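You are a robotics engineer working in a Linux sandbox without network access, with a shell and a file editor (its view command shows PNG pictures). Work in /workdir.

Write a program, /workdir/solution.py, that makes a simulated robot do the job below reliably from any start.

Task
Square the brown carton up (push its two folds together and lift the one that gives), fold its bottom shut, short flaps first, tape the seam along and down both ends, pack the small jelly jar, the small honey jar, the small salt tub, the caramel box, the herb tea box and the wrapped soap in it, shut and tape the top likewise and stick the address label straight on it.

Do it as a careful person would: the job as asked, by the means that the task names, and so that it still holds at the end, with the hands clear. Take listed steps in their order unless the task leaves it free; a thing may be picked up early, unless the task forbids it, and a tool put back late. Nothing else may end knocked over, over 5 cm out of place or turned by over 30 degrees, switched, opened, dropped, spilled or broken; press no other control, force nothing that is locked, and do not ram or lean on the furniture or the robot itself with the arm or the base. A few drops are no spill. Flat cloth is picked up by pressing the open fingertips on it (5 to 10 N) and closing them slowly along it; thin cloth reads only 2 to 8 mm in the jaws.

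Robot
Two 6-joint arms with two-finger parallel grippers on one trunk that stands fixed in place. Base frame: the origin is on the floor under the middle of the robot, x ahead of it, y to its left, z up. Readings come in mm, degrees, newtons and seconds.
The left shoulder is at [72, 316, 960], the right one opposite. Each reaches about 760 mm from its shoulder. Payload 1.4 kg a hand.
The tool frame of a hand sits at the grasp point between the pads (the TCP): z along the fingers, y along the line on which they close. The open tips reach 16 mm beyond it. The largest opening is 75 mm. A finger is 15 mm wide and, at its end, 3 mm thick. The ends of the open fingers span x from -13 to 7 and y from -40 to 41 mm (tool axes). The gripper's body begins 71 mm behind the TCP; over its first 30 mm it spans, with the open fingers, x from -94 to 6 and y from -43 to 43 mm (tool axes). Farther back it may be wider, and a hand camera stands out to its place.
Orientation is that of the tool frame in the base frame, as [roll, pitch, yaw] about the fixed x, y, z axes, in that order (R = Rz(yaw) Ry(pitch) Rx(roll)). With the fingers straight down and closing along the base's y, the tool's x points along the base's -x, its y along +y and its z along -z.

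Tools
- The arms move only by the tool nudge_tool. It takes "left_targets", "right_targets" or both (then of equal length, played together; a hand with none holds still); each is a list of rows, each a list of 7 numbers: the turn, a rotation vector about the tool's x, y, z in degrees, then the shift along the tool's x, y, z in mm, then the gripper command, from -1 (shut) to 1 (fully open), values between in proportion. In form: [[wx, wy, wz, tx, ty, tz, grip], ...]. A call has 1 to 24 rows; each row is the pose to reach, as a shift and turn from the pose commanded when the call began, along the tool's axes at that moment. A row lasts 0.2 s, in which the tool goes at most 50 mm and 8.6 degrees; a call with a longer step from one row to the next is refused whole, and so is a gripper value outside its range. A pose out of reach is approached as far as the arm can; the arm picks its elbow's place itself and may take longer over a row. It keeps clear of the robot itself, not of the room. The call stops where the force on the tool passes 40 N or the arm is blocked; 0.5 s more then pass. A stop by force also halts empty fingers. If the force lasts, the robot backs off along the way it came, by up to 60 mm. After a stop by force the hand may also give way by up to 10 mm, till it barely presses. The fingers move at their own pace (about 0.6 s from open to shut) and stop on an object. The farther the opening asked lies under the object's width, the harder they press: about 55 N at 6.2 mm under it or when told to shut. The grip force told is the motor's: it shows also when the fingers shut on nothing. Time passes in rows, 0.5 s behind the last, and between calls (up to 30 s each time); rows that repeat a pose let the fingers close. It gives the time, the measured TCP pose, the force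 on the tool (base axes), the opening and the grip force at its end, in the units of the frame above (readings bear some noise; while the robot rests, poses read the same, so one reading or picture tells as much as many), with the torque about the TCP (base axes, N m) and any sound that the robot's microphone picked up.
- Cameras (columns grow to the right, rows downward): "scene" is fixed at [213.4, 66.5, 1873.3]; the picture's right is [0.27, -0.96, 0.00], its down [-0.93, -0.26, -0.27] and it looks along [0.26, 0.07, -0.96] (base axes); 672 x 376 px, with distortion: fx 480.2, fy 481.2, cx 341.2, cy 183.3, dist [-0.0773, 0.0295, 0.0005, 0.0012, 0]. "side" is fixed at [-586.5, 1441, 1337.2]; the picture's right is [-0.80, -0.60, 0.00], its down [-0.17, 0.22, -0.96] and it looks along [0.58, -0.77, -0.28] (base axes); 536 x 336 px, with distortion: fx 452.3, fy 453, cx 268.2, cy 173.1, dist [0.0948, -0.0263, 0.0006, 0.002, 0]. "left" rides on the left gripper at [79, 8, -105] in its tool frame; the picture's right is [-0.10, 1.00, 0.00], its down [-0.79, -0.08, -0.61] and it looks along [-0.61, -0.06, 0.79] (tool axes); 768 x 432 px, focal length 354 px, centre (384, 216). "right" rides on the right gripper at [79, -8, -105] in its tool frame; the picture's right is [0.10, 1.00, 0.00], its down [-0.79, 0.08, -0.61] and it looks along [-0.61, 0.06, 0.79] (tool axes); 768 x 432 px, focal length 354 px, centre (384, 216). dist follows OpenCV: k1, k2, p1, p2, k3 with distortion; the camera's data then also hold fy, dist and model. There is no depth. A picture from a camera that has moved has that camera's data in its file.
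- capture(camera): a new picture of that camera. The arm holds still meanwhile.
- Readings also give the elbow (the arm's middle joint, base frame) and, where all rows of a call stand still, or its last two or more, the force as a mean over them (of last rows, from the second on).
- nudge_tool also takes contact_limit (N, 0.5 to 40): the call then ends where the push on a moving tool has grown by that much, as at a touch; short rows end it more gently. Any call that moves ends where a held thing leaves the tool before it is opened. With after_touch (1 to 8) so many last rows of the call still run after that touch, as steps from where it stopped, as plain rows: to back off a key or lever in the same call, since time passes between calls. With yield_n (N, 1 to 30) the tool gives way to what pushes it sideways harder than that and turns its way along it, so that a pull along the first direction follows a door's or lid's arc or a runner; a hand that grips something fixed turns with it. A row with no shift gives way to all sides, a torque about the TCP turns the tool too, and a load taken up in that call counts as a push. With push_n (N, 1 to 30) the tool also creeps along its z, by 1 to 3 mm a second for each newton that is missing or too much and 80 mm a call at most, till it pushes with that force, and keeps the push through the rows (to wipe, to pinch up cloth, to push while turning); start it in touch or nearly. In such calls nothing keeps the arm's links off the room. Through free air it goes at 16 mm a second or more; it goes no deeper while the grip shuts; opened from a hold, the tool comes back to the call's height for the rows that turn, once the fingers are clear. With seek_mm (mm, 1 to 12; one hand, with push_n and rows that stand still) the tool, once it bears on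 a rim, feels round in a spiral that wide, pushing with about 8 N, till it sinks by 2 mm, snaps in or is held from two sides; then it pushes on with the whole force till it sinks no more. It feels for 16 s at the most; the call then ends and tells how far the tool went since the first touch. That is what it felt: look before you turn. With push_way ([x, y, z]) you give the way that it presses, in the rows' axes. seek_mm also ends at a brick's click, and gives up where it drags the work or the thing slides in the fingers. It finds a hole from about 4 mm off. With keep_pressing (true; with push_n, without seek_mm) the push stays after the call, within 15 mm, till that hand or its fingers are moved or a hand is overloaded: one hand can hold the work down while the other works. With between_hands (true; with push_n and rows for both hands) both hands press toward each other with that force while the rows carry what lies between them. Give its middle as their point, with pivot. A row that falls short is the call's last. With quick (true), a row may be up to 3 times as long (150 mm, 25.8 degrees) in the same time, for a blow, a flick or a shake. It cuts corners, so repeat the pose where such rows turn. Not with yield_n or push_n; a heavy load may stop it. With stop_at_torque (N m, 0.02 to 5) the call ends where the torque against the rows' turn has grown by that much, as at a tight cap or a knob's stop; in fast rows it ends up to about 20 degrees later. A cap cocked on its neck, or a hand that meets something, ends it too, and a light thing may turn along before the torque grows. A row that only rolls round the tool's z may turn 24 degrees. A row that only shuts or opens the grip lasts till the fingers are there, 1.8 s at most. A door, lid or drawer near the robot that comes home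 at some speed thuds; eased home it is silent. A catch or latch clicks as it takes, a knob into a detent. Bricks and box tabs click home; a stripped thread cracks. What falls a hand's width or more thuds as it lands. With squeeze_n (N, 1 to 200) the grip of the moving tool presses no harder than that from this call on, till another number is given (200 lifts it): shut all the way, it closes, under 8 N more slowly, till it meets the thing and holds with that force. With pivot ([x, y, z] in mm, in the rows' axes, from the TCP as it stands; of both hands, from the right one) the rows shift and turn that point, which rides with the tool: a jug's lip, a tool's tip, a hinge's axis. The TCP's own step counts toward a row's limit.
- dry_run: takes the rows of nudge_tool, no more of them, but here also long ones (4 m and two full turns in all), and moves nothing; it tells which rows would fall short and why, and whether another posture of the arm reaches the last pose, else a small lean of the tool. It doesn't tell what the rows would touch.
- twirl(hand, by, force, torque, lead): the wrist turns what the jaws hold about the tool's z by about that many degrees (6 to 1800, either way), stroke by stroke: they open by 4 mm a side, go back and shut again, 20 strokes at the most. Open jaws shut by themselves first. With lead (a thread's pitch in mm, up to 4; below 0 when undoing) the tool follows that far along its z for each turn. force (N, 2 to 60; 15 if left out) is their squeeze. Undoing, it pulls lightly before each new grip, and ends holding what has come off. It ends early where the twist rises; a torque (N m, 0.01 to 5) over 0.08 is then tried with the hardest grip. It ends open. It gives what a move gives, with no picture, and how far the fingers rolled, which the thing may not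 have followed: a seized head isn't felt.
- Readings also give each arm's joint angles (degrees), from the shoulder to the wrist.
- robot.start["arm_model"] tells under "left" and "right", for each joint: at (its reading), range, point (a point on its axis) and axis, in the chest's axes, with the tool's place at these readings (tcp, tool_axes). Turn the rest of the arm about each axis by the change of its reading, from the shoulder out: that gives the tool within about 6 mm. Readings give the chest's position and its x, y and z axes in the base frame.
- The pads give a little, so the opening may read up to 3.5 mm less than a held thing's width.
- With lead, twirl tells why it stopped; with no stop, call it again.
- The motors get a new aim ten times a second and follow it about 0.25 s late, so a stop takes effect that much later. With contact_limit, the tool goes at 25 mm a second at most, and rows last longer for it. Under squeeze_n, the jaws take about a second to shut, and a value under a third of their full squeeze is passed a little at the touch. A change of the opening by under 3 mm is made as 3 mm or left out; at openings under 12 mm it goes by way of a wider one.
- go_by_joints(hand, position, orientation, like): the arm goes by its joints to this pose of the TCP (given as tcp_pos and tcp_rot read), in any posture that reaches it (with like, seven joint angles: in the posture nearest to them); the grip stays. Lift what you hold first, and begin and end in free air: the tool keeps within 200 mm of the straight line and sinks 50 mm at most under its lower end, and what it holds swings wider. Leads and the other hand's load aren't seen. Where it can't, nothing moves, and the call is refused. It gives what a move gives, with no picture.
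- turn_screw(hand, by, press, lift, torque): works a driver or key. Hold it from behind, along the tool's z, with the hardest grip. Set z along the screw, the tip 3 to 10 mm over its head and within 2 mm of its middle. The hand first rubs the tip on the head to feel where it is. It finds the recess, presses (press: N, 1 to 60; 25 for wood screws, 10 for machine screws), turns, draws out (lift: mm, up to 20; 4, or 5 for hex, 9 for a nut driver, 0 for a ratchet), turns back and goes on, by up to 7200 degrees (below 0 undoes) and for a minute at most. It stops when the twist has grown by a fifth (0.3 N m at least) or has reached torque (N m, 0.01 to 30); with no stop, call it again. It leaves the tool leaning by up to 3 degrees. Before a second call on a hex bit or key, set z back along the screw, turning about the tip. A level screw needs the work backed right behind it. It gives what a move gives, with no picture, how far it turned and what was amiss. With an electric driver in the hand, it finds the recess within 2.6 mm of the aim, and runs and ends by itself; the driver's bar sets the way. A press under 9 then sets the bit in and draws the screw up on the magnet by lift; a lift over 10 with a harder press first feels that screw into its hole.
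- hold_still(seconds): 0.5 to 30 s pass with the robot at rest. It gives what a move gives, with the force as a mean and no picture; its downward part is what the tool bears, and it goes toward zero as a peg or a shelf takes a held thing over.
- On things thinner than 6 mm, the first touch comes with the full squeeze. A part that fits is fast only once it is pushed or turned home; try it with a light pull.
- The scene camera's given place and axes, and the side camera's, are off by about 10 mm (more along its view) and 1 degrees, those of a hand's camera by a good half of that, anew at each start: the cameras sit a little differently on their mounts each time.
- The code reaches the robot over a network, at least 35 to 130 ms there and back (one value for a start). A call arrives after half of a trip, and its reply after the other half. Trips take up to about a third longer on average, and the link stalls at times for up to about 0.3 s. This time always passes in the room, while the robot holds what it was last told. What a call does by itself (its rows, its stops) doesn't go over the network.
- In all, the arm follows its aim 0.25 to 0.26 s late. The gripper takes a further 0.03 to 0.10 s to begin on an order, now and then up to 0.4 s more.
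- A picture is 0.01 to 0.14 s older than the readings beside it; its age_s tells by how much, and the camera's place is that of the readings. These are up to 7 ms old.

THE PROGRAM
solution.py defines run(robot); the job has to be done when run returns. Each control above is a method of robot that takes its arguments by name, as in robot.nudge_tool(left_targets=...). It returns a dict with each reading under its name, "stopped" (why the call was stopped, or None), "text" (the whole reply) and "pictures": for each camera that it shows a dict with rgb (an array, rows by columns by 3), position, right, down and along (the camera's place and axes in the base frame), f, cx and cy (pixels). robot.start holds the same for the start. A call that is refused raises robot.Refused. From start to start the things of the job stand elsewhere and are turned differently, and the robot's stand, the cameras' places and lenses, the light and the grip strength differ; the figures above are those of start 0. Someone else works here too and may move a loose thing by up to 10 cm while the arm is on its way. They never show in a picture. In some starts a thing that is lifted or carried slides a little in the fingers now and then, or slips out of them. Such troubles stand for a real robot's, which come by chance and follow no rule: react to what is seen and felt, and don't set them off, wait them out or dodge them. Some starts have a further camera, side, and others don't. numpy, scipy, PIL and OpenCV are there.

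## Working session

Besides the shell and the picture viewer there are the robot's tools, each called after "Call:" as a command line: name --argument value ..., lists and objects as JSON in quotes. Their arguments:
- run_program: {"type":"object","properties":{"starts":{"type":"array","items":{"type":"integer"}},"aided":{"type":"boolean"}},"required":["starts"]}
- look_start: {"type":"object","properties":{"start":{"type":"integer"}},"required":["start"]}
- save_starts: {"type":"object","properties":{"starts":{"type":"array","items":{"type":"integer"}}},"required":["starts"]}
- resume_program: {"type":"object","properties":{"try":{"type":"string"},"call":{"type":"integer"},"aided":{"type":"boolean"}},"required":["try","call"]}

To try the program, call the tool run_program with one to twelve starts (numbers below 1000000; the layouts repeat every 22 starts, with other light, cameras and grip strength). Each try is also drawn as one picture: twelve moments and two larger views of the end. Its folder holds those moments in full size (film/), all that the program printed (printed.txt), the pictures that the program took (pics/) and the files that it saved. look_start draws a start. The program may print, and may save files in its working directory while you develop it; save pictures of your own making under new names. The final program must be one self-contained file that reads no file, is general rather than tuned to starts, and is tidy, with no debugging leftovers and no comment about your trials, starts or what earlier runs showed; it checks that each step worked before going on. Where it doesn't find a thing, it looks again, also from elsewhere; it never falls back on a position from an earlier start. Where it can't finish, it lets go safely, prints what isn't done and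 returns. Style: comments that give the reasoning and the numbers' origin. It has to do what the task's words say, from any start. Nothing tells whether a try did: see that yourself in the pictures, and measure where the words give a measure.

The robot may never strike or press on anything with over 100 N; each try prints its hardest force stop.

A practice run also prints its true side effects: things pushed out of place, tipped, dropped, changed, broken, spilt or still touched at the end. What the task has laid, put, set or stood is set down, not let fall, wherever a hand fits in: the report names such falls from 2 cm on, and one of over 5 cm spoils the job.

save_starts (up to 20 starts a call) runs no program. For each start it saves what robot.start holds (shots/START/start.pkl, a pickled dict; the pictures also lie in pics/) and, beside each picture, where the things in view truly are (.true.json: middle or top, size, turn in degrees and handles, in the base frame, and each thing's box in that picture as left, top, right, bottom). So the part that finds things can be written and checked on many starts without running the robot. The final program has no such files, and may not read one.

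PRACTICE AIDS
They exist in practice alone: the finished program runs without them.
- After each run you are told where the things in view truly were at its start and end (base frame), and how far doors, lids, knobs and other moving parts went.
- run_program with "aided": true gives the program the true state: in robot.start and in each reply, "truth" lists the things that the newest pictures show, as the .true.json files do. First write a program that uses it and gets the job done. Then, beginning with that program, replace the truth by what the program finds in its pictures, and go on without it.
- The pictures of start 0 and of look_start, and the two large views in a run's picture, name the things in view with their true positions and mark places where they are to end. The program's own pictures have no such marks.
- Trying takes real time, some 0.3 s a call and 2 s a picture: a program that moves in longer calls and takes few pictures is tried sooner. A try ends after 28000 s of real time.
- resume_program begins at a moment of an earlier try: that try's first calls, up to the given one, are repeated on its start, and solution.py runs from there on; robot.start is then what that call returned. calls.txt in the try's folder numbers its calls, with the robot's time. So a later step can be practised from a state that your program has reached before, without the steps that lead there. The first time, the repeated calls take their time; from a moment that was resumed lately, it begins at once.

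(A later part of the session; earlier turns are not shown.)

```bash
cd /workdir; cat src/g_open.py; cat dev/m.py; cat dev/m4.py; cat dev/ed.py
```

```text
# =====================================================================================
# Making room, squaring the carton up and standing it on its top flaps
# =====================================================================================
def fixtures(bot):
    return bot.obstacles(bot.carton, *bot.items)


def flap_grip(carton, side=-1):
    """Where and how the left hand holds the near short flap, or the right hand the right long one.

    It leans along the flap, so that it can do so before and after a quarter turn, and holds so far
    toward one corner that the fingers' flared roots stay clear of the flap at the other.
    """
    flap, off, lean = (1, 43, 35) if side < 0 else (3, 15, 20)
    middle, _, axes = carton.panels(carton.x)[1][flap]
    run, reach, face = axes.T
    return middle + reach * 31 - run * off, frame(-reach * cosd(lean) - run * sind(lean), -side * face)


def flap_way(carton, side):
    """The poses by which the open fingers go onto the flap. Where that is level, they come down in front of it."""
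    (grip, R), out = flap_grip(carton, side), carton.placed(carton.x)[3]
    if out[2] > 0.5:
        return [(grip + out * 55, R), (grip, R)]
    return [(grip + out * 32 + Z * height, R) for height in (130, 70, 10)] + [(grip, R)]


def rate_flap_ways(bot, cartons, blocks):
    ways = [flap_way(carton, -1) for carton in cartons]
    return rate_poses(bot, bot.left, sum(ways, []), 45, blocks).reshape(len(cartons), -1).min(-1)


def rate_poses(bot, arm, poses, gap, blocks):
    """The merit of single poses (TCP, tool axes), where a want of room or reach counts threefold."""
    ps, Rs = (V(*part)[:, None] for part in zip(*poses))
    merit = bot.rate(arm, ps, Rs, gap, blocks, other=((), ()))
    return merit + 2 * np.minimum(merit - 20, 0)


def rate_room(xs, points, blocks, enough):
    gaps = V(*[distance(local(x, points), blocks).min() for x in xs])
    return np.minimum(gaps, enough) + 10 * np.minimum(gaps - 12, 0)


def choose_places(bot):
    """Where the carton stands for each piece of work.

    For taping, the seam has to run at about -32 degrees: then the gun reaches both ends and the left hand still fits
    beside it. Each place is the one near the best for the arms that the board, the feeder and the table's edge leave.
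    """
    L, R, blocks = bot.left, bot.right, bot.obstacles(bot.carton, bot.gun, *bot.items)
    xs, bot.places = grid(np.arange(420, 541, 10), np.arange(-155, 41, 10), (-28, -32, -36, -40)), {}
    free = rate_room(xs, rim(130, 82, 40), blocks[1:], 30) - 0.6 * np.maximum(0, bot.edge + 100 - xs[:, 0])

    def choose(work, best, *ratings):
        merit = free - 0.12 * norm((xs - best) * V(1, 1, 6)) + sum(ratings)
        bot.places[work] = xs[merit.argmax()]

    def rate(arm, pose, gap):
        return rate_poses(bot, arm, map(pose, cartons), gap, blocks)

    for end, state, best in (('bottom', 'on flaps', (470, -45, -32)), ('top', 'upright', (500, -55, -32))):
        cartons = [Carton((*x, 90, 0, 0, 0, 0), state) for x in xs]
        in_the_way = np.maximum(0, 0.08 * xs[:, 1] - xs[:, 2] - 29)  # beyond that line, the left arm is in the gun's way
        choose(end, best, -3 * in_the_way, rate(R, lambda c: gun_hand(c, END + 15, DOWN, 96), 24),
               rate(R, lambda c: gun_hand(c, -END, DOWN, 38), 24), rate(R, first_pinch, 75) * (end == 'bottom'))
        choose('folding ' + end, bot.places[end], rate(L, flap_grip, 20), rate(L, sweep_end, 75))
    choose('packing', (460, 5, -32), rate(L, flap_grip, 20), 0.3 * rate(R, lambda c: flap_grip(c, 1), 20))


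def standing_zone(bot):
    """What the carton sweeps as it is swung round at its places."""
    return [block(local(x, 0 * X), (125, 125, 99), rot(Z, turn)) for x in bot.places.values() for turn in (0, 30, 60)]


def choose_flat_place(bot):
    """Where the sheet is squared up: both hands get at its folds, and then the left one at a flap."""
    L, R, blocks = bot.left, bot.right, fixtures(bot)
    # Fingertips that go down to the table are rated 20 mm over it, and so the feeder counts as that much taller.
    taller = blocks + [(middle + Z * 20, *shape) for middle, *shape in bot.label.blocks()]

    def merit(xs):
        total = rate_room(xs, np.r_[rim(185, 127, 10), rim(140, 90, 10)], blocks[1:], 25)
        total -= 0.06 * norm((xs - V(470, -70, -98)) * V(1, 1, 3)) + np.maximum(0, bot.edge + 70 + 185 * abs(cosd(xs[:, 2])) - xs[:, 0])
        total -= 0.3 * np.maximum(0, bot.fence + 430 - xs[:, 1])  # the boxes need a strip along the fence
        for arm, A, at, gap, weight in ((L, tool(5, -35), (-205, 0, 25), 0, 2), (R, tool(5), (205, 0, 25), 0, 1),
                                        (R, tool(25, -10), (10, 0, 142), 0, 1), (R, tool(22, 35), (-70, 0, 125), 75, 1)):
            poses = [(local(x, at + rot(Z, 90) @ A @ -TIP), rot(Z, x[2] + 90) @ A) for x in xs]
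            total += weight * rate_poses(bot, arm, poses, gap, taller)
        tubes = [Carton((*local(x, -75 * X)[:2], x[2] + 3, 90, 0, 0, 0, 0), 'lying') for x in xs]
        return total + 1.5 * rate_flap_ways(bot, tubes, blocks)

    xs = grid(np.arange(420, 541, 15), np.arange(-125, 41, 15), (-114, -106, -98, -90, -82))
    bot.flat_place = climb(xs[merit(xs).argsort()[-3:]], (6, 6, 3), merit)[0]


def drag_way(bot):
    """Poses of the sheet from where it lies to its place, bent round what stands in the way."""
    t, blocks = np.linspace(0, 1, 9)[:, None], fixtures(bot)[1:]
    straight = bot.carton.x + (bot.flat_place - bot.carton.x) * t

    def merit(bend):
        room = V(*[distance(local(x, rim(185, 127, 10)), blocks).min() for x in straight + 4 * t * (1 - t) * bend])
        return np.minimum(room, 15).sum() - 0.1 * norm(bend * V(1, 1, 3))

    return straight + 4 * t * (1 - t) * max(grid((-50, -25, 0, 25), (-40, 0, 40), (-10, 0, 10)), key=merit)


def work_zone(bot, way):
    """Where no goods may stand: the sheet's way, the hands at its folds, and the carton as it is swung round."""
    zone = [block(local(x, 0 * X), (190, 132, 99), rot(Z, x[2])) for x in way]
    zone.append(block(local(bot.flat_place, (-35, 0, 0)), (265, 135, 99), rot(Z, bot.flat_place[2])))
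    zone.append(block(local(bot.flat_place, (-185, -200, 0)), (55, 100, 99), rot(Z, bot.flat_place[2])))
    return zone + standing_zone(bot)


def make_room(bot):
    zone = work_zone(bot, drag_way(bot))
    for _ in range(12):
        items = [item for item in bot.items for gap in [distance(item.p, zone)]
                 if gap < 30 and distance(free_spot(bot, item, zone), zone) > gap + 8]
        if not items:
            return
        set_aside(bot, easiest(bot, items), zone)


def tow(bot, thing, way, spots, press, pull):
    """Slides a thing through nine poses under fingertips, which press and pull with these forces. spots: {arm: its point}."""
    paths = {arm: V(*[local(x, spot) for x in way]) for arm, spot in spots.items()}

    def move(places, force, rows):
        bot.play({arm: arm.plan([(place, None, None, force * Z)], TIP, rows=rows) for arm, place in zip(paths, places)})

    for arm, path in paths.items():
        Rs = V(*[tool(ahead, 12 * arm.side, yaw=yaw * arm.side) for ahead in range(0, 60, 10) for yaw in (0, 20)])
        merit = bot.rate(arm, path[None] - (Rs @ TIP)[:, None], Rs[:, None], 0, bot.obstacles(thing, *bot.items)) - 10 * Rs[:, 0, 2]
        bot.go(arm, path[0] + Z * 50, Rs[merit.argmax()], -1, point=TIP)
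    if follow(bot, thing, None, *paths) > 25:
        return
    move([path[0] + Z * 5 for path in paths.values()], 0, 3)
    move([path[0] for path in paths.values()], -press, 2)
    for i in (*range(1, 9), 8, 8):
        ahead = {arm: unit(path[i] - path[i - 1] + 1e-6) for arm, path in paths.items()}
        lag = np.mean([(path[i] - arm.at(TIP)) @ ahead[arm] for arm, path in paths.items()])
        bot.play({arm: arm.steer((path[i], None, None, ahead[arm] * pull * (i < 8 or lag > 8) - press * Z),
                                 most=press + 4, rows=2, rolling=True, slack=4) for arm, path in paths.items()})
    move([arm.at(TIP) for arm in paths], -1, 2)
    move([path[-1] + Z * 70 for path in paths.values()], 0, 4)
    thing.x[:3] = (way[0] + 3 * way[-1]) / 4


def drag(bot):
    """Slides the sheet to its place. The table holds it back with 0.3 of what bears on it."""
    for enough in (22, 22, 30, 45, 60):
        watch(bot, *bot.arms)
        follow(bot, bot.carton, None, *bot.arms)
        if norm((bot.carton.x - bot.flat_place) * V(1, 1, 3)) < enough:
            return
        make_room(bot)
        tow(bot, bot.carton, drag_way(bot), {bot.left: (-85, -25, 12), bot.right: (85, -25, 13)}, 5, 1.6)
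    raise Failed('the flat carton could not be slid into reach')


def shift_parcel(bot, place):
    """Slides the full, taped carton toward this place, which takes 10 N. The fingertips bear beyond the ends of the label."""
    carton, height = bot.carton, bot.carton.top[2] - TABLE
    tow(bot, carton, np.linspace(carton.x[:3], place, 9), {bot.left: (-85, 25, height), bot.right: (80, -25, height)}, 8, 4.5)
    watch(bot, *bot.arms)
    follow(bot, carton, None, *bot.arms)


CAP = V(-3, -10, 2)  # where a corner of the carton sits between the open fingers


def open_tube(bot, most):
    """Pushes the folds together and lifts the right one, which gives, up and over. Tells whether it gave.

    The folds are round and only give when the left finger bears low on its fold and the right one high.
    The left finger is the stop; the right one pushes along the diagonal, ever less as the tube opens.
    """
    L, R, sheet = bot.left, bot.right, bot.carton
    for _ in range(3):
        a, yaw = toward(sheet.x[2]), sheet.x[2] + 90
        stop = sheet.p - a * 185
        bot.go(L, stop - a * 22 + Z * 50, tool(5, -35, yaw=yaw), -1, point=TIP)
        bot.go(R, stop + a * 392 + Z * 50, tool(5, yaw=yaw), -1, point=TIP)
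        if follow(bot, sheet, None, L, R) < 8:
            break
    a = toward(sheet.x[2])
    stop = sheet.p - a * 185

    def corner(angle):
        return stop + a * (LONG + SHORT * cosd(angle)) + Z * (CARD + SHORT * sind(angle))

    def push(angle, force, offset, left_axes=None, right_axes=None, point=TIP):
        diagonal = unit(stop - corner(angle)) * force
        return bot.play({L: L.plan([(None, left_axes, None, -diagonal * LEVEL - Z)], TIP, rows=4),
                         R: R.plan([(corner(angle) + offset, right_axes, None, diagonal)], point, rows=4)})

    def raise_fold(angle, force):
        ran = push(angle, force, 4 * a - 10 * Z, tool(5, -max(35, angle - 62), yaw=yaw), tool(5 + angle / 5, -angle / 10, yaw=yaw))
        return ran and abs(norm(L.at(TIP) - R.at(TIP)) - norm(corner(angle) - stop) - 6) < 20

    bot.move_both((stop - a * 15 + Z * 5,), (stop + a * 385 + Z * 2,), point=TIP, rows=3)
    if max(L.behind, R.behind) > 9:  # a hand stands on something, from which the sheet has to move away
        bot.flat_place += a * 30 * np.sign(L.behind - R.behind)
        lift(bot, L, R)
        return False
    bot.move_both((stop - a * 3 + Z * 5, None, None, 3 * a - 2 * Z),
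                  (stop + a * 373 + Z * 2, None, None, -3 * a - Z), point=TIP, rows=3)
    bot.move_both((None, None, None, 12 * a - 3 * Z), (None, None, None, -12 * a - Z), point=TIP, rows=3)
    bot.move(R, stop + a * 373 + Z * 25, force=-12 * a, point=TIP, rows=3)
    if not (all(bot.move_both((None, None, None, force * a - 3 * Z), (None, None, None, -force * a), point=TIP, rows=2)
                for force in np.linspace(12, most, 4)[1:])
            and all(raise_fold(*step) for step in ((13, 18), (22, 14), (32, 12), (45, 9), (60, 7)))):
        bot.move_both(*[(arm.at(TIP), None, None, 0 * X) for arm in bot.arms], point=TIP, rows=4)
        lift(bot, L, R)
        return False
    for step in ((75, 5), (90, 4), (100, 3)):
        raise_fold(*step)
    # The card springs back to about 50 degrees. From there the open fingers cap the corner and press it right over.
    bot.play({R: R.plan([(corner(angle) + 4 * a - 10 * Z, None, None, 0 * X) for angle in (85, 70, 55, 40)]
                        + [(corner(40) + 30 * a + 40 * Z,)], TIP, step=15)})
    bot.move(R, corner(48) + 30 * a + 40 * Z, tool(15, 35, yaw=yaw), 1, point=CAP)
    bot.move(R, corner(48) + 4 * a + 4 * Z, point=CAP, step=15)
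    for angle, force in ((60, 5), (75, 4), (90, 3)):
        push(angle, force, 4 * a + 4 * Z, point=CAP)
    bot.play({L: L.plan([(None, None, None, a - Z)], TIP, rows=4),
              R: R.plan([(corner(105) + 4 * a + 4 * Z, None, None, -a - 7 * Z)], CAP, rows=4)})
    clear = stop - a * 90 + Z * 130
    bot.move(L, clear, L.reaching(tool(5, -30, yaw=yaw), clear, point=TIP), force=0 * X, point=TIP)
    bot.play({R: R.plan([(corner(angle) + 4 * a + 4 * Z, tool(22, 35, yaw=yaw), None, -8 * Z) for angle in (120, 135)],
                        CAP, step=10)})
    bot.call('hold_still', seconds=15)  # the creases take a set with time
    bot.play({R: R.plan([(corner(angle) + 4 * a + 4 * Z, None, None, 0 * X) for angle in (120, 105, 90)]
                        + [(corner(85) + 50 * a + 60 * Z,)], CAP, step=10)})
    recognise(bot, Carton((*(stop + a * (LONG / 2 + 12))[:2], sheet.x[2], 80, 0, 0, 0, 0), 'lying'), sheet)
    return bot.carton is not sheet


def square_up(bot):
    choose_places(bot)
    make_gun_handy(bot)
    choose_flat_place(bot)
    LOG('places', bot.flat_place, *bot.places.values(), bot.gun.x.round(), bot.gun_home)  #D
    for most in (24, 22, 26, 24, 26):  # newtons; the creases differ, and much more counts as a blocked arm
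        drag(bot)
        if open_tube(bot, most):
            return
    raise Failed('the carton did not open')


def seize_flap(bot, arm):
    carton = bot.carton
    watch(bot, bot.other(arm), where=ASIDE)
    for gap in (45, 70, 70):  # a flap that is missed may have been bent
        hover(bot, carton, lambda: {arm: (*flap_way(carton, arm.side)[0], opening(gap), 0 * X)}, [bot.other(arm)])
        *way, grip = flap_way(carton, arm.side)
        if bot.play({arm: arm.plan(way)}) and bot.move(arm, *grip, step=12):
            bot.play({arm: arm.plan([(None, None, -1)])}, squeeze_n=200)
            if 1 < arm.gap < 8:
                return
        let_go(bot, arm)
    raise Failed('the flap was missed')


def let_go(bot, arm):
    """Opens the fingers on a flap and draws them off it."""
    bot.move(arm, grip=0, force=0 * X)
    clear = arm.aim[0] + bot.carton.placed(bot.carton.x)[3] * 50
    bot.move(arm, clear, arm.reaching(arm.aim[1], clear), step=25)


def stand(bot, arm, place, state):
    """The hand takes a flap and swings the carton to this place, with the flaps at work on top. It keeps its hold."""
    seize_flap(bot, arm)
    carton = bot.carton
    (grip, R), middle = flap_grip(carton, arm.side), carton.placed(carton.x)[0]
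    arm.load = 1.2, R.T @ (middle - grip)
    goal = Carton(np.r_[place, carton.x[3:]], state)
    turn, ways = rotvec(flap_grip(goal, arm.side)[1] @ R.T), []
    end, bulk = goal.placed(goal.x)[0], np.concatenate(carton.parts(carton.x)) - middle
    for t in np.linspace(0, 1, 6):
        T = rv(turn * t)
        p = (middle + (end - middle) * t) * LEVEL + Z * (TABLE + 25 - 15 * t - (bulk @ T[2]).min())
        ways.append((p + T @ (grip - middle), T @ R))
    swung = bot.play({arm: arm.plan(ways, step=25, turn=5)})
    arm.load = None
    if swung and arm.gap > 1:
        bot.move(arm, end + T @ (grip - middle) - Z * 3, step=8)
        bot.move(arm, *arm.pose())  # wherever it has come down, the hand neither carries nor presses it
        bot.things[0] = bot.carton = goal
        return True
    bot.move(arm, grip=0)
    bot.move(arm, arm.aim[0] - arm.aim[1][:, 2] * 45, step=15)
    recognise(bot, carton, goal)
    return False


def push_off(bot):
    """Where the lying carton leaves the left hand no room before the robot's body, its left end is pushed ahead."""
    L, carton = bot.left, bot.carton
    for _ in range(3):
        q = L.reach(*(V(*part) for part in zip(*flap_way(carton, -1))))[0]
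        lack = 12 - (distance(L.balls(q, 45)[0], bot.room[:1]) - L.balls(q, 45)[1]).min()
        if lack < 4:
            return
        middle, a, _, out = carton.placed(carton.x)
        edge = middle - a * 90 + out * (RIM['n'] + FLAP) + Z * (HALF - 10)  # of the upper long flap
        bot.go(L, edge + out * 25 + Z * 50, tool(15), -1, point=TIP)
        bot.move(L, edge + out * 25, point=TIP, step=25)
        bot.creep(L, [(edge + out * (6 - (lack + 6) * t), None, None, 0 * X) for t in (0, .5, 1, 1)], most=4)
        bot.play({L: L.plan([(edge + out * 25, None, None, 0 * X), (edge + out * 25 + Z * 90,)], TIP)})
        follow(bot, carton, None, *bot.arms)


def stand_on_flaps(bot):
    """Ends with the near flap in the left hand. Folding turns the carton by about 4 degrees, which is allowed for."""
    place = bot.places['folding bottom'] - 4 * Z
    for _ in range(3):
        if bot.carton.state != 'lying':
            return slide(bot, place)
        push_off(bot)
        if stand(bot, bot.left, place, 'on flaps'):
            return
    raise Failed('the carton could not be stood up')


def slide(bot, place):
    """The left hand takes the near flap and slides the carton to this place, which takes up to 5 N when it is full."""
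    L, carton = bot.left, bot.carton
    seize_flap(bot, L)
    for _ in range(4):
        change = place - carton.x[:3]
        if norm(change * V(1, 1, 4)) < 20:
            return
        (p, R), middle = L.pose(), carton.p
        bot.creep(L, [(middle + change * LEVEL * t + T @ (p - middle), T @ R, None, 0 * X)
                      for t in np.linspace(0, 1, 3 + int(norm(change * V(1, 1, 4)) / 15))[1:]
                      for T in [rot(Z, change[2] * t)]], 0 * X, most=8, rows=2)
        bot.move(L, *L.pose(), force=0 * X)
        carton.x[:3] = place
        follow(bot, carton, None, bot.right)
def s_long(bot):
    fold_long(bot)
def s_home(bot):
    return_gun(bot); rest(bot)
def s_open(bot):
    square_up(bot)
DEV["rolllog"]=1
DSTEPS=[('survey',s_survey),('open',square_up),('stand',stand_on_flaps),
 ('fold',fold_short),('long',s_long),('seal',lambda b:seal(b,b.places['bottom'])),('turn',turn_over),('pack',pack),
 ('slide',lambda b:slide(b,b.places['folding top']-4*Z)),('fold2',fold_short),('long2',s_long),('seal2',lambda b:seal(b,b.places['top'])),('label',stick_label),('home',s_home)]
def run(robot): stages(robot,DSTEPS)
def s_long(bot):
    fold_long(bot)
def s_home(bot):
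    return_gun(bot); rest(bot)
def s_open(bot):
    square_up(bot)
DEV["rolllog"]=1
DSTEPS=[('survey',s_survey),('open',square_up),('stand',stand_on_flaps),
 ('fold',fold_short),('long',s_long),('seal',lambda b:seal(b,b.places['bottom'])),('turn',turn_over),('pack',pack),
 ('slide',lambda b:slide(b,b.places['folding top']-4*Z)),('fold2',fold_short),('long2',s_long),('seal2',lambda b:seal(b,b.places['top'])),('label',stick_label),('home',s_home)]
def run(robot): stages(robot,DSTEPS)
_restore=restore
def restore(bot):
    if abs(bot.reading['clock']-418)>2: return _restore(bot)
    load(bot,'/workdir/runs/115_start98/ck_seal.pkl'); DEV['n']=320
    for a in bot.arms: a.resync(); a.grip=1; bot.anchor(a)
    bot.carton.x[:3]=468,-44,-31; look_for(bot,bot.gun,[],[bot.right]); LOG('gun',bot.gun.x,bot.gun_home)
    return 'seal'
def stop(b): return_gun(b); raise Failed('ok stop')
DSTEPS[6]=('turn',stop)
def sub(f,a,b):
    f='/workdir/src/'+f+'.py' if '/' not in f else f
    s=open(f).read(); assert s.count(a)==1,(f,a[:60],s.count(a)); open(f,'w').write(s.replace(a,b))
def cut(f,a,b,new):
    """replaces from a up to (not including) b; b None = end"""
    f='/workdir/src/'+f+'.py' if '/' not in f else f
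    s=open(f).read(); assert s.count(a)==1,(f,a[:60],s.count(a)); i=s.index(a); j=len(s) if b is None else s.index(b,i+1)
    open(f,'w').write(s[:i]+new+s[j:])
```

```bash
cd /workdir; cat src/b_arm.py; grep -n "class Gun" -A48 src/d_things.py
```

```text
# =====================================================================================
# Driving the arms. The joints are springs around their command, so a push is made by
# commanding the deflection that it needs, and is felt as the deflection that is left.
# =====================================================================================
STIFFNESS = V(80, 80, 80, 10, 10, 10)  # N m per radian
STICTION = V(.25, .6, .55, .42, .42, .42)  # degrees that a joint stops short of its command
PLAY = V(.1, .07, .03, .05, .06, .06)  # degrees that a link trails its motor

# An arm's error against its readings: joint offsets, flex (degrees per N m), the shift and
# the tilt of its foot, the shift and the turn of its camera. Usual values and their spread:
OFFSET, FLEX, FOOT, TILT, CAM_SHIFT, CAM_TURN = (slice(0, 6), slice(6, 12), slice(12, 15), slice(15, 17),
                                                 slice(17, 20), slice(20, 23))
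USUAL_ERROR = np.r_[0, -.5, .5, 0, 0, 0, [.08] * 3, [.65] * 3, 0, 0, 1, 0, -.8, [0] * 6]
ERROR_SPREAD = np.r_[.8, 1, 1, 2.3, 2, 2, [.04] * 3, [.3] * 3, 3, 3, 2, .3, .3, [5] * 3, [.5] * 3]


def opening(mm):
    """The gripper command for this gap."""
    return mm / 37.5 - 1


class Arm:
    def __init__(self, bot, name):
        self.bot, self.name, self.side = bot, name, -1 if name == 'left' else 1
        self.usual, self.spread = USUAL_ERROR.copy(), ERROR_SPREAD.copy()
        self.error = self.usual.copy()
        # The readings are true to some mm with the hand upright over the middle of its work.
        self.home_q = inverse(self.side, V(450, -200 * self.side, 780), tool())[0]
        self.home_torque = own_weight(self.side, self.home_q)
        self.load = None  # the weight in hand (N) and its middle in tool axes
        self.held = None  # balls that cover the thing in hand
        self.lost_at = None  # where the hand was when that last slipped out
        self.grip, self.push, self.lag = 1.0, None, np.zeros(6)
        self.recalibrate()
        self.resync()

    @property
    def gap(self):
        return self.bot.reading[self.name + '_finger_gap']

    @property
    def pushing(self):
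        return 0 * X if self.push is None else self.push[0]

    @property
    def behind(self):
        return norm(self.pose()[0] - self.aim[0])

    def joints(self):
        """The motors' angles, from the pose reading, which has the finer steps."""
        r = self.bot.reading
        R = Rotation.from_euler('xyz', r[self.name + '_tcp_rot'], degrees=True).as_matrix()
        return inverse(self.side, V(*r[self.name + '_tcp_pos']), R)[0]

    def foot(self, error):
        """The tilt and the shift that take the ideal arm to the real one."""
        T = rv(np.r_[error[TILT], 0])
        bent = self.home_q + error[OFFSET] + error[FLEX] * self.home_torque
        return T, forward(self.side, self.home_q)[0] + error[FOOT] - T @ forward(self.side, bent)[0]

    def recalibrate(self):
        self.tilt, self.shift = self.foot(self.error)
        self.bias = self.error[OFFSET] + self.error[FLEX] * self.home_torque

    def resync(self):
        """After a stop, the controller's command is where the arm stands, give or take the friction."""
        q = self.joints()
        self.push, self.trim, self.lag, self.adrift = None, 0 * X, np.zeros(6), True
        self.command, self.goal, self.aim = q + self.deflection(q, None), q, self.pose()

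    def burden(self, q, push):
        """Joint torques from the load in hand and from the push (force, point) being made."""
        torque = np.zeros(6)
        if self.load:
            torque -= lever(self.side, q, self.load[1]) @ Z * self.load[0]
        if push is not None:
            torque -= lever(self.side, q, push[1]) @ push[0]
        return torque

    def deflection(self, q, push):
        return -np.degrees(self.burden(q, push) / STIFFNESS)

    def torque(self, q, push=None):
        return own_weight(self.side, q) + self.burden(q, push)

    def real(self, q, push=None):
        """The true pose at these motor angles."""
        p, R, _ = forward(self.side, q + self.error[OFFSET] + self.error[FLEX] * self.torque(q, push))
        return self.tilt @ p + self.shift, self.tilt @ R

    def pose(self):
        return self.real(self.joints() - PLAY * self.lag / STICTION, self.push)

    def at(self, point):
        p, R = self.pose()
        return p + R @ point

    def reach(self, p, R):
        """Motor angles for true poses, without the change of flex, and their margin to the limits."""
        q, margin = inverse(self.side, (p - self.shift) @ self.tilt, self.tilt.T @ R)
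        q = q - self.bias
        return q, np.minimum(margin, np.minimum(q - Q_LO, Q_HI - q).min(-1))

    def motors(self, p, R, push=None):
        q = self.reach(p, R)[0]
        return q - self.error[FLEX] * (self.torque(q, push) - self.home_torque)

    def reaching(self, R, *places, point=0 * X):
        """These tool axes, leant outward as little as gives the joints 6 degrees to spare at all the places."""
        axis = np.cross(places[0] - base(self.side), Z)
        return max((rot(axis, lean) @ R for lean in range(0, 50, 3)),
                   key=lambda A: min(6, *(self.reach(p - A @ point, A)[1] for p in places)))

    def within_reach(self, to, R, point):
        """These tool axes, or leaning ones if the place is out of their reach."""
        if self.reach(to - R @ point, R)[1] < -6:
            R = self.reaching(R, to, point=point)
        if self.reach(to - R @ point, R)[1] < -8:
            raise Failed(f'the {self.name} hand cannot reach {to.round()}')
        return R

    def balls(self, q=None, gap=None):
        q = self.goal if q is None else q
        middles, radii = arm_balls(self.side, q + self.bias, (self.grip + 1) * 37.5 if gap is None else gap, self.held)
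        return middles @ self.tilt.T + self.shift, radii

    def detours(self, q):
        """q itself, and postures near it with the hand drawn up, back or out."""
        p, R, _ = forward(self.side, q)
        out = unit((p - base(self.side)) * LEVEL)
        aside = np.cross(out, Z) * self.side
        found = [q]
        for d in (Z * 50, Z * 100, Z * 170, -R[:, 2] * 50, -R[:, 2] * 100, Z * 90 - out * 70, Z * 150 - out * 120,
                  Z * 110 + aside * 110):
            x = q
            for _ in range(4):  # damped least squares, in which a degree counts as 1.2 mm
                axes, origins, p1, R1 = joint_axes(self.side, x)
                M = np.c_[np.radians(np.cross(axes, p1 - origins)), axes * 1.2]
                x = x + np.linalg.solve(M @ M.T + 0.5 * np.eye(6), M @ np.r_[p + d - p1, rotvec(R @ R1.T) * 1.2])
                x = np.clip(x, np.maximum(Q_LO + 6, V(-180, -180, 40, -180, -180, -180)), Q_HI - 6)
            found.append(x)
        return np.array(found)

    def felt(self, point=TIP):
        """The force that the hand exerts at this point of the tool."""
        q = self.joints()
        torque = np.radians(self.command - q - self.deflection(q, None)) * STIFFNESS
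        trust = 1 / (np.radians(STICTION) * STIFFNESS)
        return np.linalg.lstsq(lever(self.side, q, point) * trust[:, None], torque * trust, rcond=None)[0]

    def steer(self, way, point=TIP, most=15, rows=1, rolling=False, slack=0):
        """Rows to a waypoint as a stiff arm would go: the push is put right by what it has lacked so far.

        When rolling, that is done only across the waypoint's own push. Friction leaves errors of some mm,
        which are not worth a hard push where the arm is stiff: hence the slack, in mm per N.
        """
        to, R, grip, force = way
        force = self.pushing - self.trim if force is None else force
        across = np.eye(3) - rolling * np.outer(force, force) / (force @ force + 1e-6)
        M = lever(self.side, self.joints(), point)
        give = 1000 * M.T @ (M / STIFFNESS[:, None]) + slack * np.eye(3)
        error = across @ (self.aim[0] + self.aim[1] @ point - self.at(point))
        push = force + across @ (self.trim + np.linalg.solve(give, error))
        push = push * min(1, most / (norm(push) + 1e-6))
        return [(*row[:4], push - force) for row in self.plan([(to, R, grip, push)], point, rows=rows)]

    def plan(self, ways, point=0 * X, step=44, turn=7.8, rows=None, by_joints=False):
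        """Rows along waypoints (where `point` of the tool goes, tool axes, grip, push there).

        What a waypoint leaves out, or gives as None, stays as it was.
        """
        (p0, R0), grip, push, out = self.aim, self.grip, self.push, []
        for way in ways:
            to, R, new_grip, force = (*way, None, None, None)[:4]
            start = p0 + R0 @ point
            to = start if to is None else to
            R = self.within_reach(to, R0 if R is None else R, point)
            p, spin = to - R @ point, rotvec(R0.T @ R)
            grip = grip if new_grip is None else new_grip
            before = 0 * X if push is None else push[0]
            push = push if force is None else (force, point if point.any() else TIP)
            qa, qb = self.motors(p0, R0), self.motors(p, R)
            count = rows or max(1, int(np.ceil(max(norm(to - start) / step, norm(p - p0) / step, norm(spin) / turn,
                                                   abs(qb - qa).max() / turn * by_joints))))
            for t in np.arange(1, count + 1) / count:
                now = None if push is None else (before + (push[0] - before) * t, push[1])
                Rt = R0 @ rv(spin * t)
                q = qa + (qb - qa) * t if by_joints else self.motors(start + (to - start) * t - Rt @ point, Rt, now)
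                out.append((q, grip, now, (p, R), 0 * X))
            p0, R0 = p, R
        return out


class Bot:
    def __init__(self, robot):
        self.robot, self.reading = robot, robot.start
        self.left, self.right = self.arms = Arm(self, 'left'), Arm(self, 'right')
        self.scene_error, self.greys = np.zeros(6), {}
        self.heard = ''
        # The plate that carries both shoulders; the controller refuses to come near it.
        self.room = [block((42, 0, 872), (130, 430, 30))]
        self.things, self.gun_home = [], None

    def other(self, arm):
        return self.right if arm is self.left else self.left

    def call(self, name, **arguments):
        reply = getattr(self.robot, name)(**arguments)
        if 'left_tcp_pos' in reply:
            self.reading = reply
        self.heard += ' '.join(line for line in reply['text'].split('\n') if 'heard' in line)
        return reply

    def look(self, arm=None):
        """A new picture from this hand, or from the scene camera."""
        name = arm.name if arm else 'scene'
        return View(self.call('capture', camera=name)['pictures'][name], self, arm)

    def play(self, plans, **options):
        """Plays the arms' rows together. Tells whether they ran to their end."""
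        count = max(map(len, plans.values()))
        commands = {}
        for arm, plan in plans.items():
            commands[arm] = []
            for q, grip, push, aim, trim in plan + plan[-1:] * (count - len(plan)):
                arm.lag = np.clip(arm.lag + q - arm.goal, -STICTION, STICTION)
                command = np.clip(q + arm.deflection(q, push) + arm.lag * (1 + PLAY / STICTION), Q_LO + 1.5, Q_HI - 1.5)
                command[2] = max(command[2], FORE_BEND + 16)
                commands[arm].append((command, grip))
                arm.goal, arm.grip, arm.push, arm.aim, arm.trim = q, grip, push, aim, trim
        rows, last = {arm: [] for arm in plans}, {arm: arm.command for arm in plans}
        for i in range(count):
            parts = 1  # a row may go 50 mm and 8.6 degrees
            for arm in plans:
                p, R, _ = forward(arm.side, np.array([last[arm], commands[arm][i][0]]))
                parts = max(parts, int(np.ceil(max(norm(p[1] - p[0]) / 46, norm(rotvec(R[0].T @ R[1])) / 8))))
            for arm in plans:
                q, grip = commands[arm][i]
                rows[arm] += [(last[arm] + (q - last[arm]) * j / parts, grip) for j in range(1, parts + 1)]
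                last[arm] = q
        return all(self.send({arm: part[i:i + 24] for arm, part in rows.items()}, options)
                   for i in range(0, len(rows[arm]), 24))

    def send(self, rows, options):
        """One call of rows (joint command, grip). Where it ends early, the arms take up from where they are."""
        targets, paths = {}, {}
        for arm, part in rows.items():
            paths[arm] = np.array([arm.command] + [q for q, _ in part])
            p, R, _ = forward(arm.side, paths[arm])
            targets[arm.name + '_targets'] = np.c_[rotvec(R[0].T @ R[1:]), (p[1:] - p[0]) @ R[0], [g for _, g in part]].tolist()
            arm.command = paths[arm][-1]
        reply = self.call('nudge_tool', **targets, **options)
        short = {arm: re.search(r'row (\d+).*?short by ([\d.]+) mm', str(text)) for arm in rows
                 for key, text in reply.items() if key.startswith(arm.name) and 'out of reach' in key}
        if not reply['stopped'] and not short:
            return True
        last = [int(match[1]) for match in short.values() if match and not reply['stopped']]
        for arm in self.arms if reply['stopped'] else paths:  # a stop also ends the resting arm's push
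            arm.resync()
            if re.search(arm.name + r' hand\W+the held thing left', str(reply['stopped'])):
                arm.lost_at = arm.aim[0]
            if last:  # the row that fell short was the last one, and its command stays
                before, after = paths[arm][min(last) - 1:min(last) + 1]
                step = norm(forward(arm.side, after)[0] - forward(arm.side, before)[0])
                arm.command = after + (before - after) * min(1, float(short[arm][2]) / (step + 0.1) if short.get(arm) else 0)
        return False

    def anchor(self, arm):
        """Rows are relative, and a stop leaves their origin in doubt. A move by joints is absolute and settles it."""
        p, R, _ = forward(arm.side, arm.command)
        try:
            self.call('go_by_joints', hand=arm.name, position=p.tolist(), like=list(self.reading[arm.name + '_joint angles']),
                      orientation=Rotation.from_matrix(R).as_euler('xyz', degrees=True).tolist())
            arm.adrift = False
        except self.robot.Refused:
            pass

    def move(self, arm, to=None, R=None, grip=None, force=None, **how):
        return self.play({arm: arm.plan([(to, R, grip, force)], **how)})

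    def move_both(self, left, right, **how):
        """Both hands go to their waypoints in step."""
        ways = dict(zip(self.arms, (left, right)))
        how.setdefault('rows', max(len(arm.plan([way], **how)) for arm, way in ways.items()))
        return self.play({arm: arm.plan([way], **how) for arm, way in ways.items()})

    def creep(self, arm, ways, point=TIP, answer=None, jam=np.inf, **how):
        """Steers through waypoints, one call each, unless it lags by `jam` mm. answer(push) gives the other arm's rows."""
        for way in ways:
            rows = arm.steer(way, point, **how)
            self.play({arm: rows, self.other(arm): answer(rows[-1][2][0])} if answer else {arm: rows})
            if arm.behind > jam:
                return False
        return True

    def obstacles(self, *spared):
        return self.room + [b for t in self.things if t not in spared and t.x is not None for b in t.blocks()]

    def clearance(self, arm, q, gap, blocks, touching=False, other=None):
        """How near the arm comes to anything at q[..., 6]. The finger ends may be meant to touch."""
        middles, radii = arm.balls(q, gap)
        d = middles[..., 2] - TABLE
        for box in blocks:
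            d = np.minimum(d, block_distance(middles, box))
        if touching:
            d[..., FINGER_ENDS] = 99
        for middle, radius in zip(*(other or self.other(arm).balls())):
            d = np.minimum(d, norm(middles - middle) - radius - 10)
        return (d - radii).min(-1)

    def rate(self, arm, tcps, Rs, gap, blocks, room=20, touching=True, other=None, weight=1):
        """Merit of hand poses [choice, step]: their clearance up to `room` mm and their margin up to 15 degrees."""
        q, margin = arm.reach(tcps, np.broadcast_to(Rs, tcps.shape + (3,)))
        merit = np.minimum(margin.min(-1), 15) - 100 * (margin.min(-1) < 2)
        within = merit > -50
        merit[within] += weight * np.minimum(self.clearance(arm, q[within], gap, blocks, touching, other).min(-1), room)
        return merit

    def route(self, arm, to, R, grip=None, point=0 * X, spared=()):
        """Rows to a pose, by way of the two detours that keep best clear of everything (30 mm if they can)."""
        grip = arm.grip if grip is None else grip
        gap, blocks = (max(grip, arm.grip) + 1) * 37.5, self.obstacles(*spared)
        R = arm.within_reach(to, R, point)
        goal = arm.reach(to - R @ point, R)[0]

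        def cost(qa, qb, count):
            q = qa[..., None, :] + (qb - qa)[..., None, :] * np.linspace(0, 1, count)[:, None]
            p, Rs, _ = forward(arm.side, q)
            turn = np.arccos(np.clip(((Rs[..., 1:, :, :] * Rs[..., :-1, :, :]).sum((-1, -2)) - 1) / 2, -1, 1))
            rows = np.maximum(norm(np.diff(p, axis=-2)) / 44, np.degrees(turn) / 7.8).sum(-1)
            near = np.maximum(0, 30 - self.clearance(arm, q, gap, blocks))
            return rows * (1 + (near ** 2 / 60 + 3 * np.maximum(0, near - 24)).mean(-1)) + 0.3 * (rows > 0.01)

        outs, ins = arm.detours(arm.reach(*arm.aim)[0]), arm.detours(goal)
        total = cost(outs[0], outs, 5)[:, None] + cost(outs[:, None], ins[None], 12) + cost(ins, goal, 5)
        i, j = np.unravel_index(total.argmin(), total.shape)
        ways = [arm.real(q) for q in [outs[i]] * bool(i) + [ins[j]] * bool(j)] + [(to - R @ point, R)]
        pace = 0.55 if arm.load and arm.load[0] > 3 else 1  # the gun is long and heavy, and is carried gently
        return arm.plan([(*way, grip, 0 * X) for way in ways], step=44 * pace, turn=7.8 * pace, by_joints=True)

    def go(self, arm, to, R, grip=None, **how):
        """Goes to a pose in free air."""
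        for _ in range(3):
            rows = self.route(arm, to, R, grip, **how)
            if self.play({arm: rows}) or norm(arm.aim[0] - rows[-1][3][0]) < 12:
                if arm.adrift or (abs(arm.joints() - arm.goal) > 3 * STICTION).any():
                    self.anchor(arm)
                return
        raise Failed(f'the {arm.name} arm was stopped on its way')
238:class Gun(Thing):
239-    """x: the middle of the handle and the heading from there toward the roller. It lies on its side."""
240-    AXIS = 29.0  # the height of its middle plane
241-    HUB = V(133, 25, 55)  # the middle of the roll's upper face
242-    yaws = np.arange(0, 360, 8)
243-
244-    def __init__(self, x=None):
245-        super().__init__('tape gun', vivid, x)
246-
247-    def parts(self, x):
248-        handle = np.r_[grid((-55, 69), (-12, 12), (17, 43)), grid((-55, 69), (-8, 8), (13, 47))]
249-        return [local(x, handle), local(x, np.r_[ring(53.5, 4, 24), ring(53.5, 55, 24)] + V(132, 25, 0))]
250-
251-    def bulk(self):
252-        return self.parts(self.x) + [local(self.x, grid((190, 247), (-46, 0), (4, 54)))]
253-
254-    def blocks(self):
255-        return [block(local(self.x, middle), half, rot(Z, self.x[2])) for middle, half in
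256-                (((10, 0, 29), (66, 12, 17)), ((133, 20, 29), (54, 59, 29)), ((215, -23, 29), (33, 24, 29)))]
257-
258-    def probes(self):
259-        return [(grid((-45, 0, 45), [0], [38]), red, 1), (ring(22, 54, 6) + V(133, 25, 0), red, 1),
260-                (np.r_[grid((-45, 0, 45), (-30, 30), [38]), ring(47, 54) + V(133, 25, 0)], red, 0)]
261-
262-
263-class Label(Thing):
264-    """x: the label's middle on its feeder, and the heading from its free end to its far end."""
265-    yaws = np.arange(-60, 61, 8)
266-
267-    def __init__(self, height=75.0):
268-        super().__init__('label', white)
269-        self.height = height
270-
271-    def parts(self, x):
272-        return [local(x, grid((-57, 57), (-38, 38), [self.height]))]
273-
274-    def bulk(self):
275-        return [corners(b) for b in self.blocks()]
276-
277-    def blocks(self):
278-        return [block(local(self.x, (26, 0, 37.5)), (59, 60, 37.5), rot(Z, self.x[2])),
279-                block(local(self.x, (-40, 0, 74)), (17, 38, 1), rot(Z, self.x[2]))]
280-
281-    def probes(self):
282-        return [(grid((-50, -15, 15, 50), (-30, 30), [self.height]), white, 1),
283-                (np.r_[grid((-5, 30, 65), (-49, 49), [self.height]), grid([70], (-25, 0, 25), [self.height])], dark, 1)]
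284-
285-
286-class Board(Thing):
```

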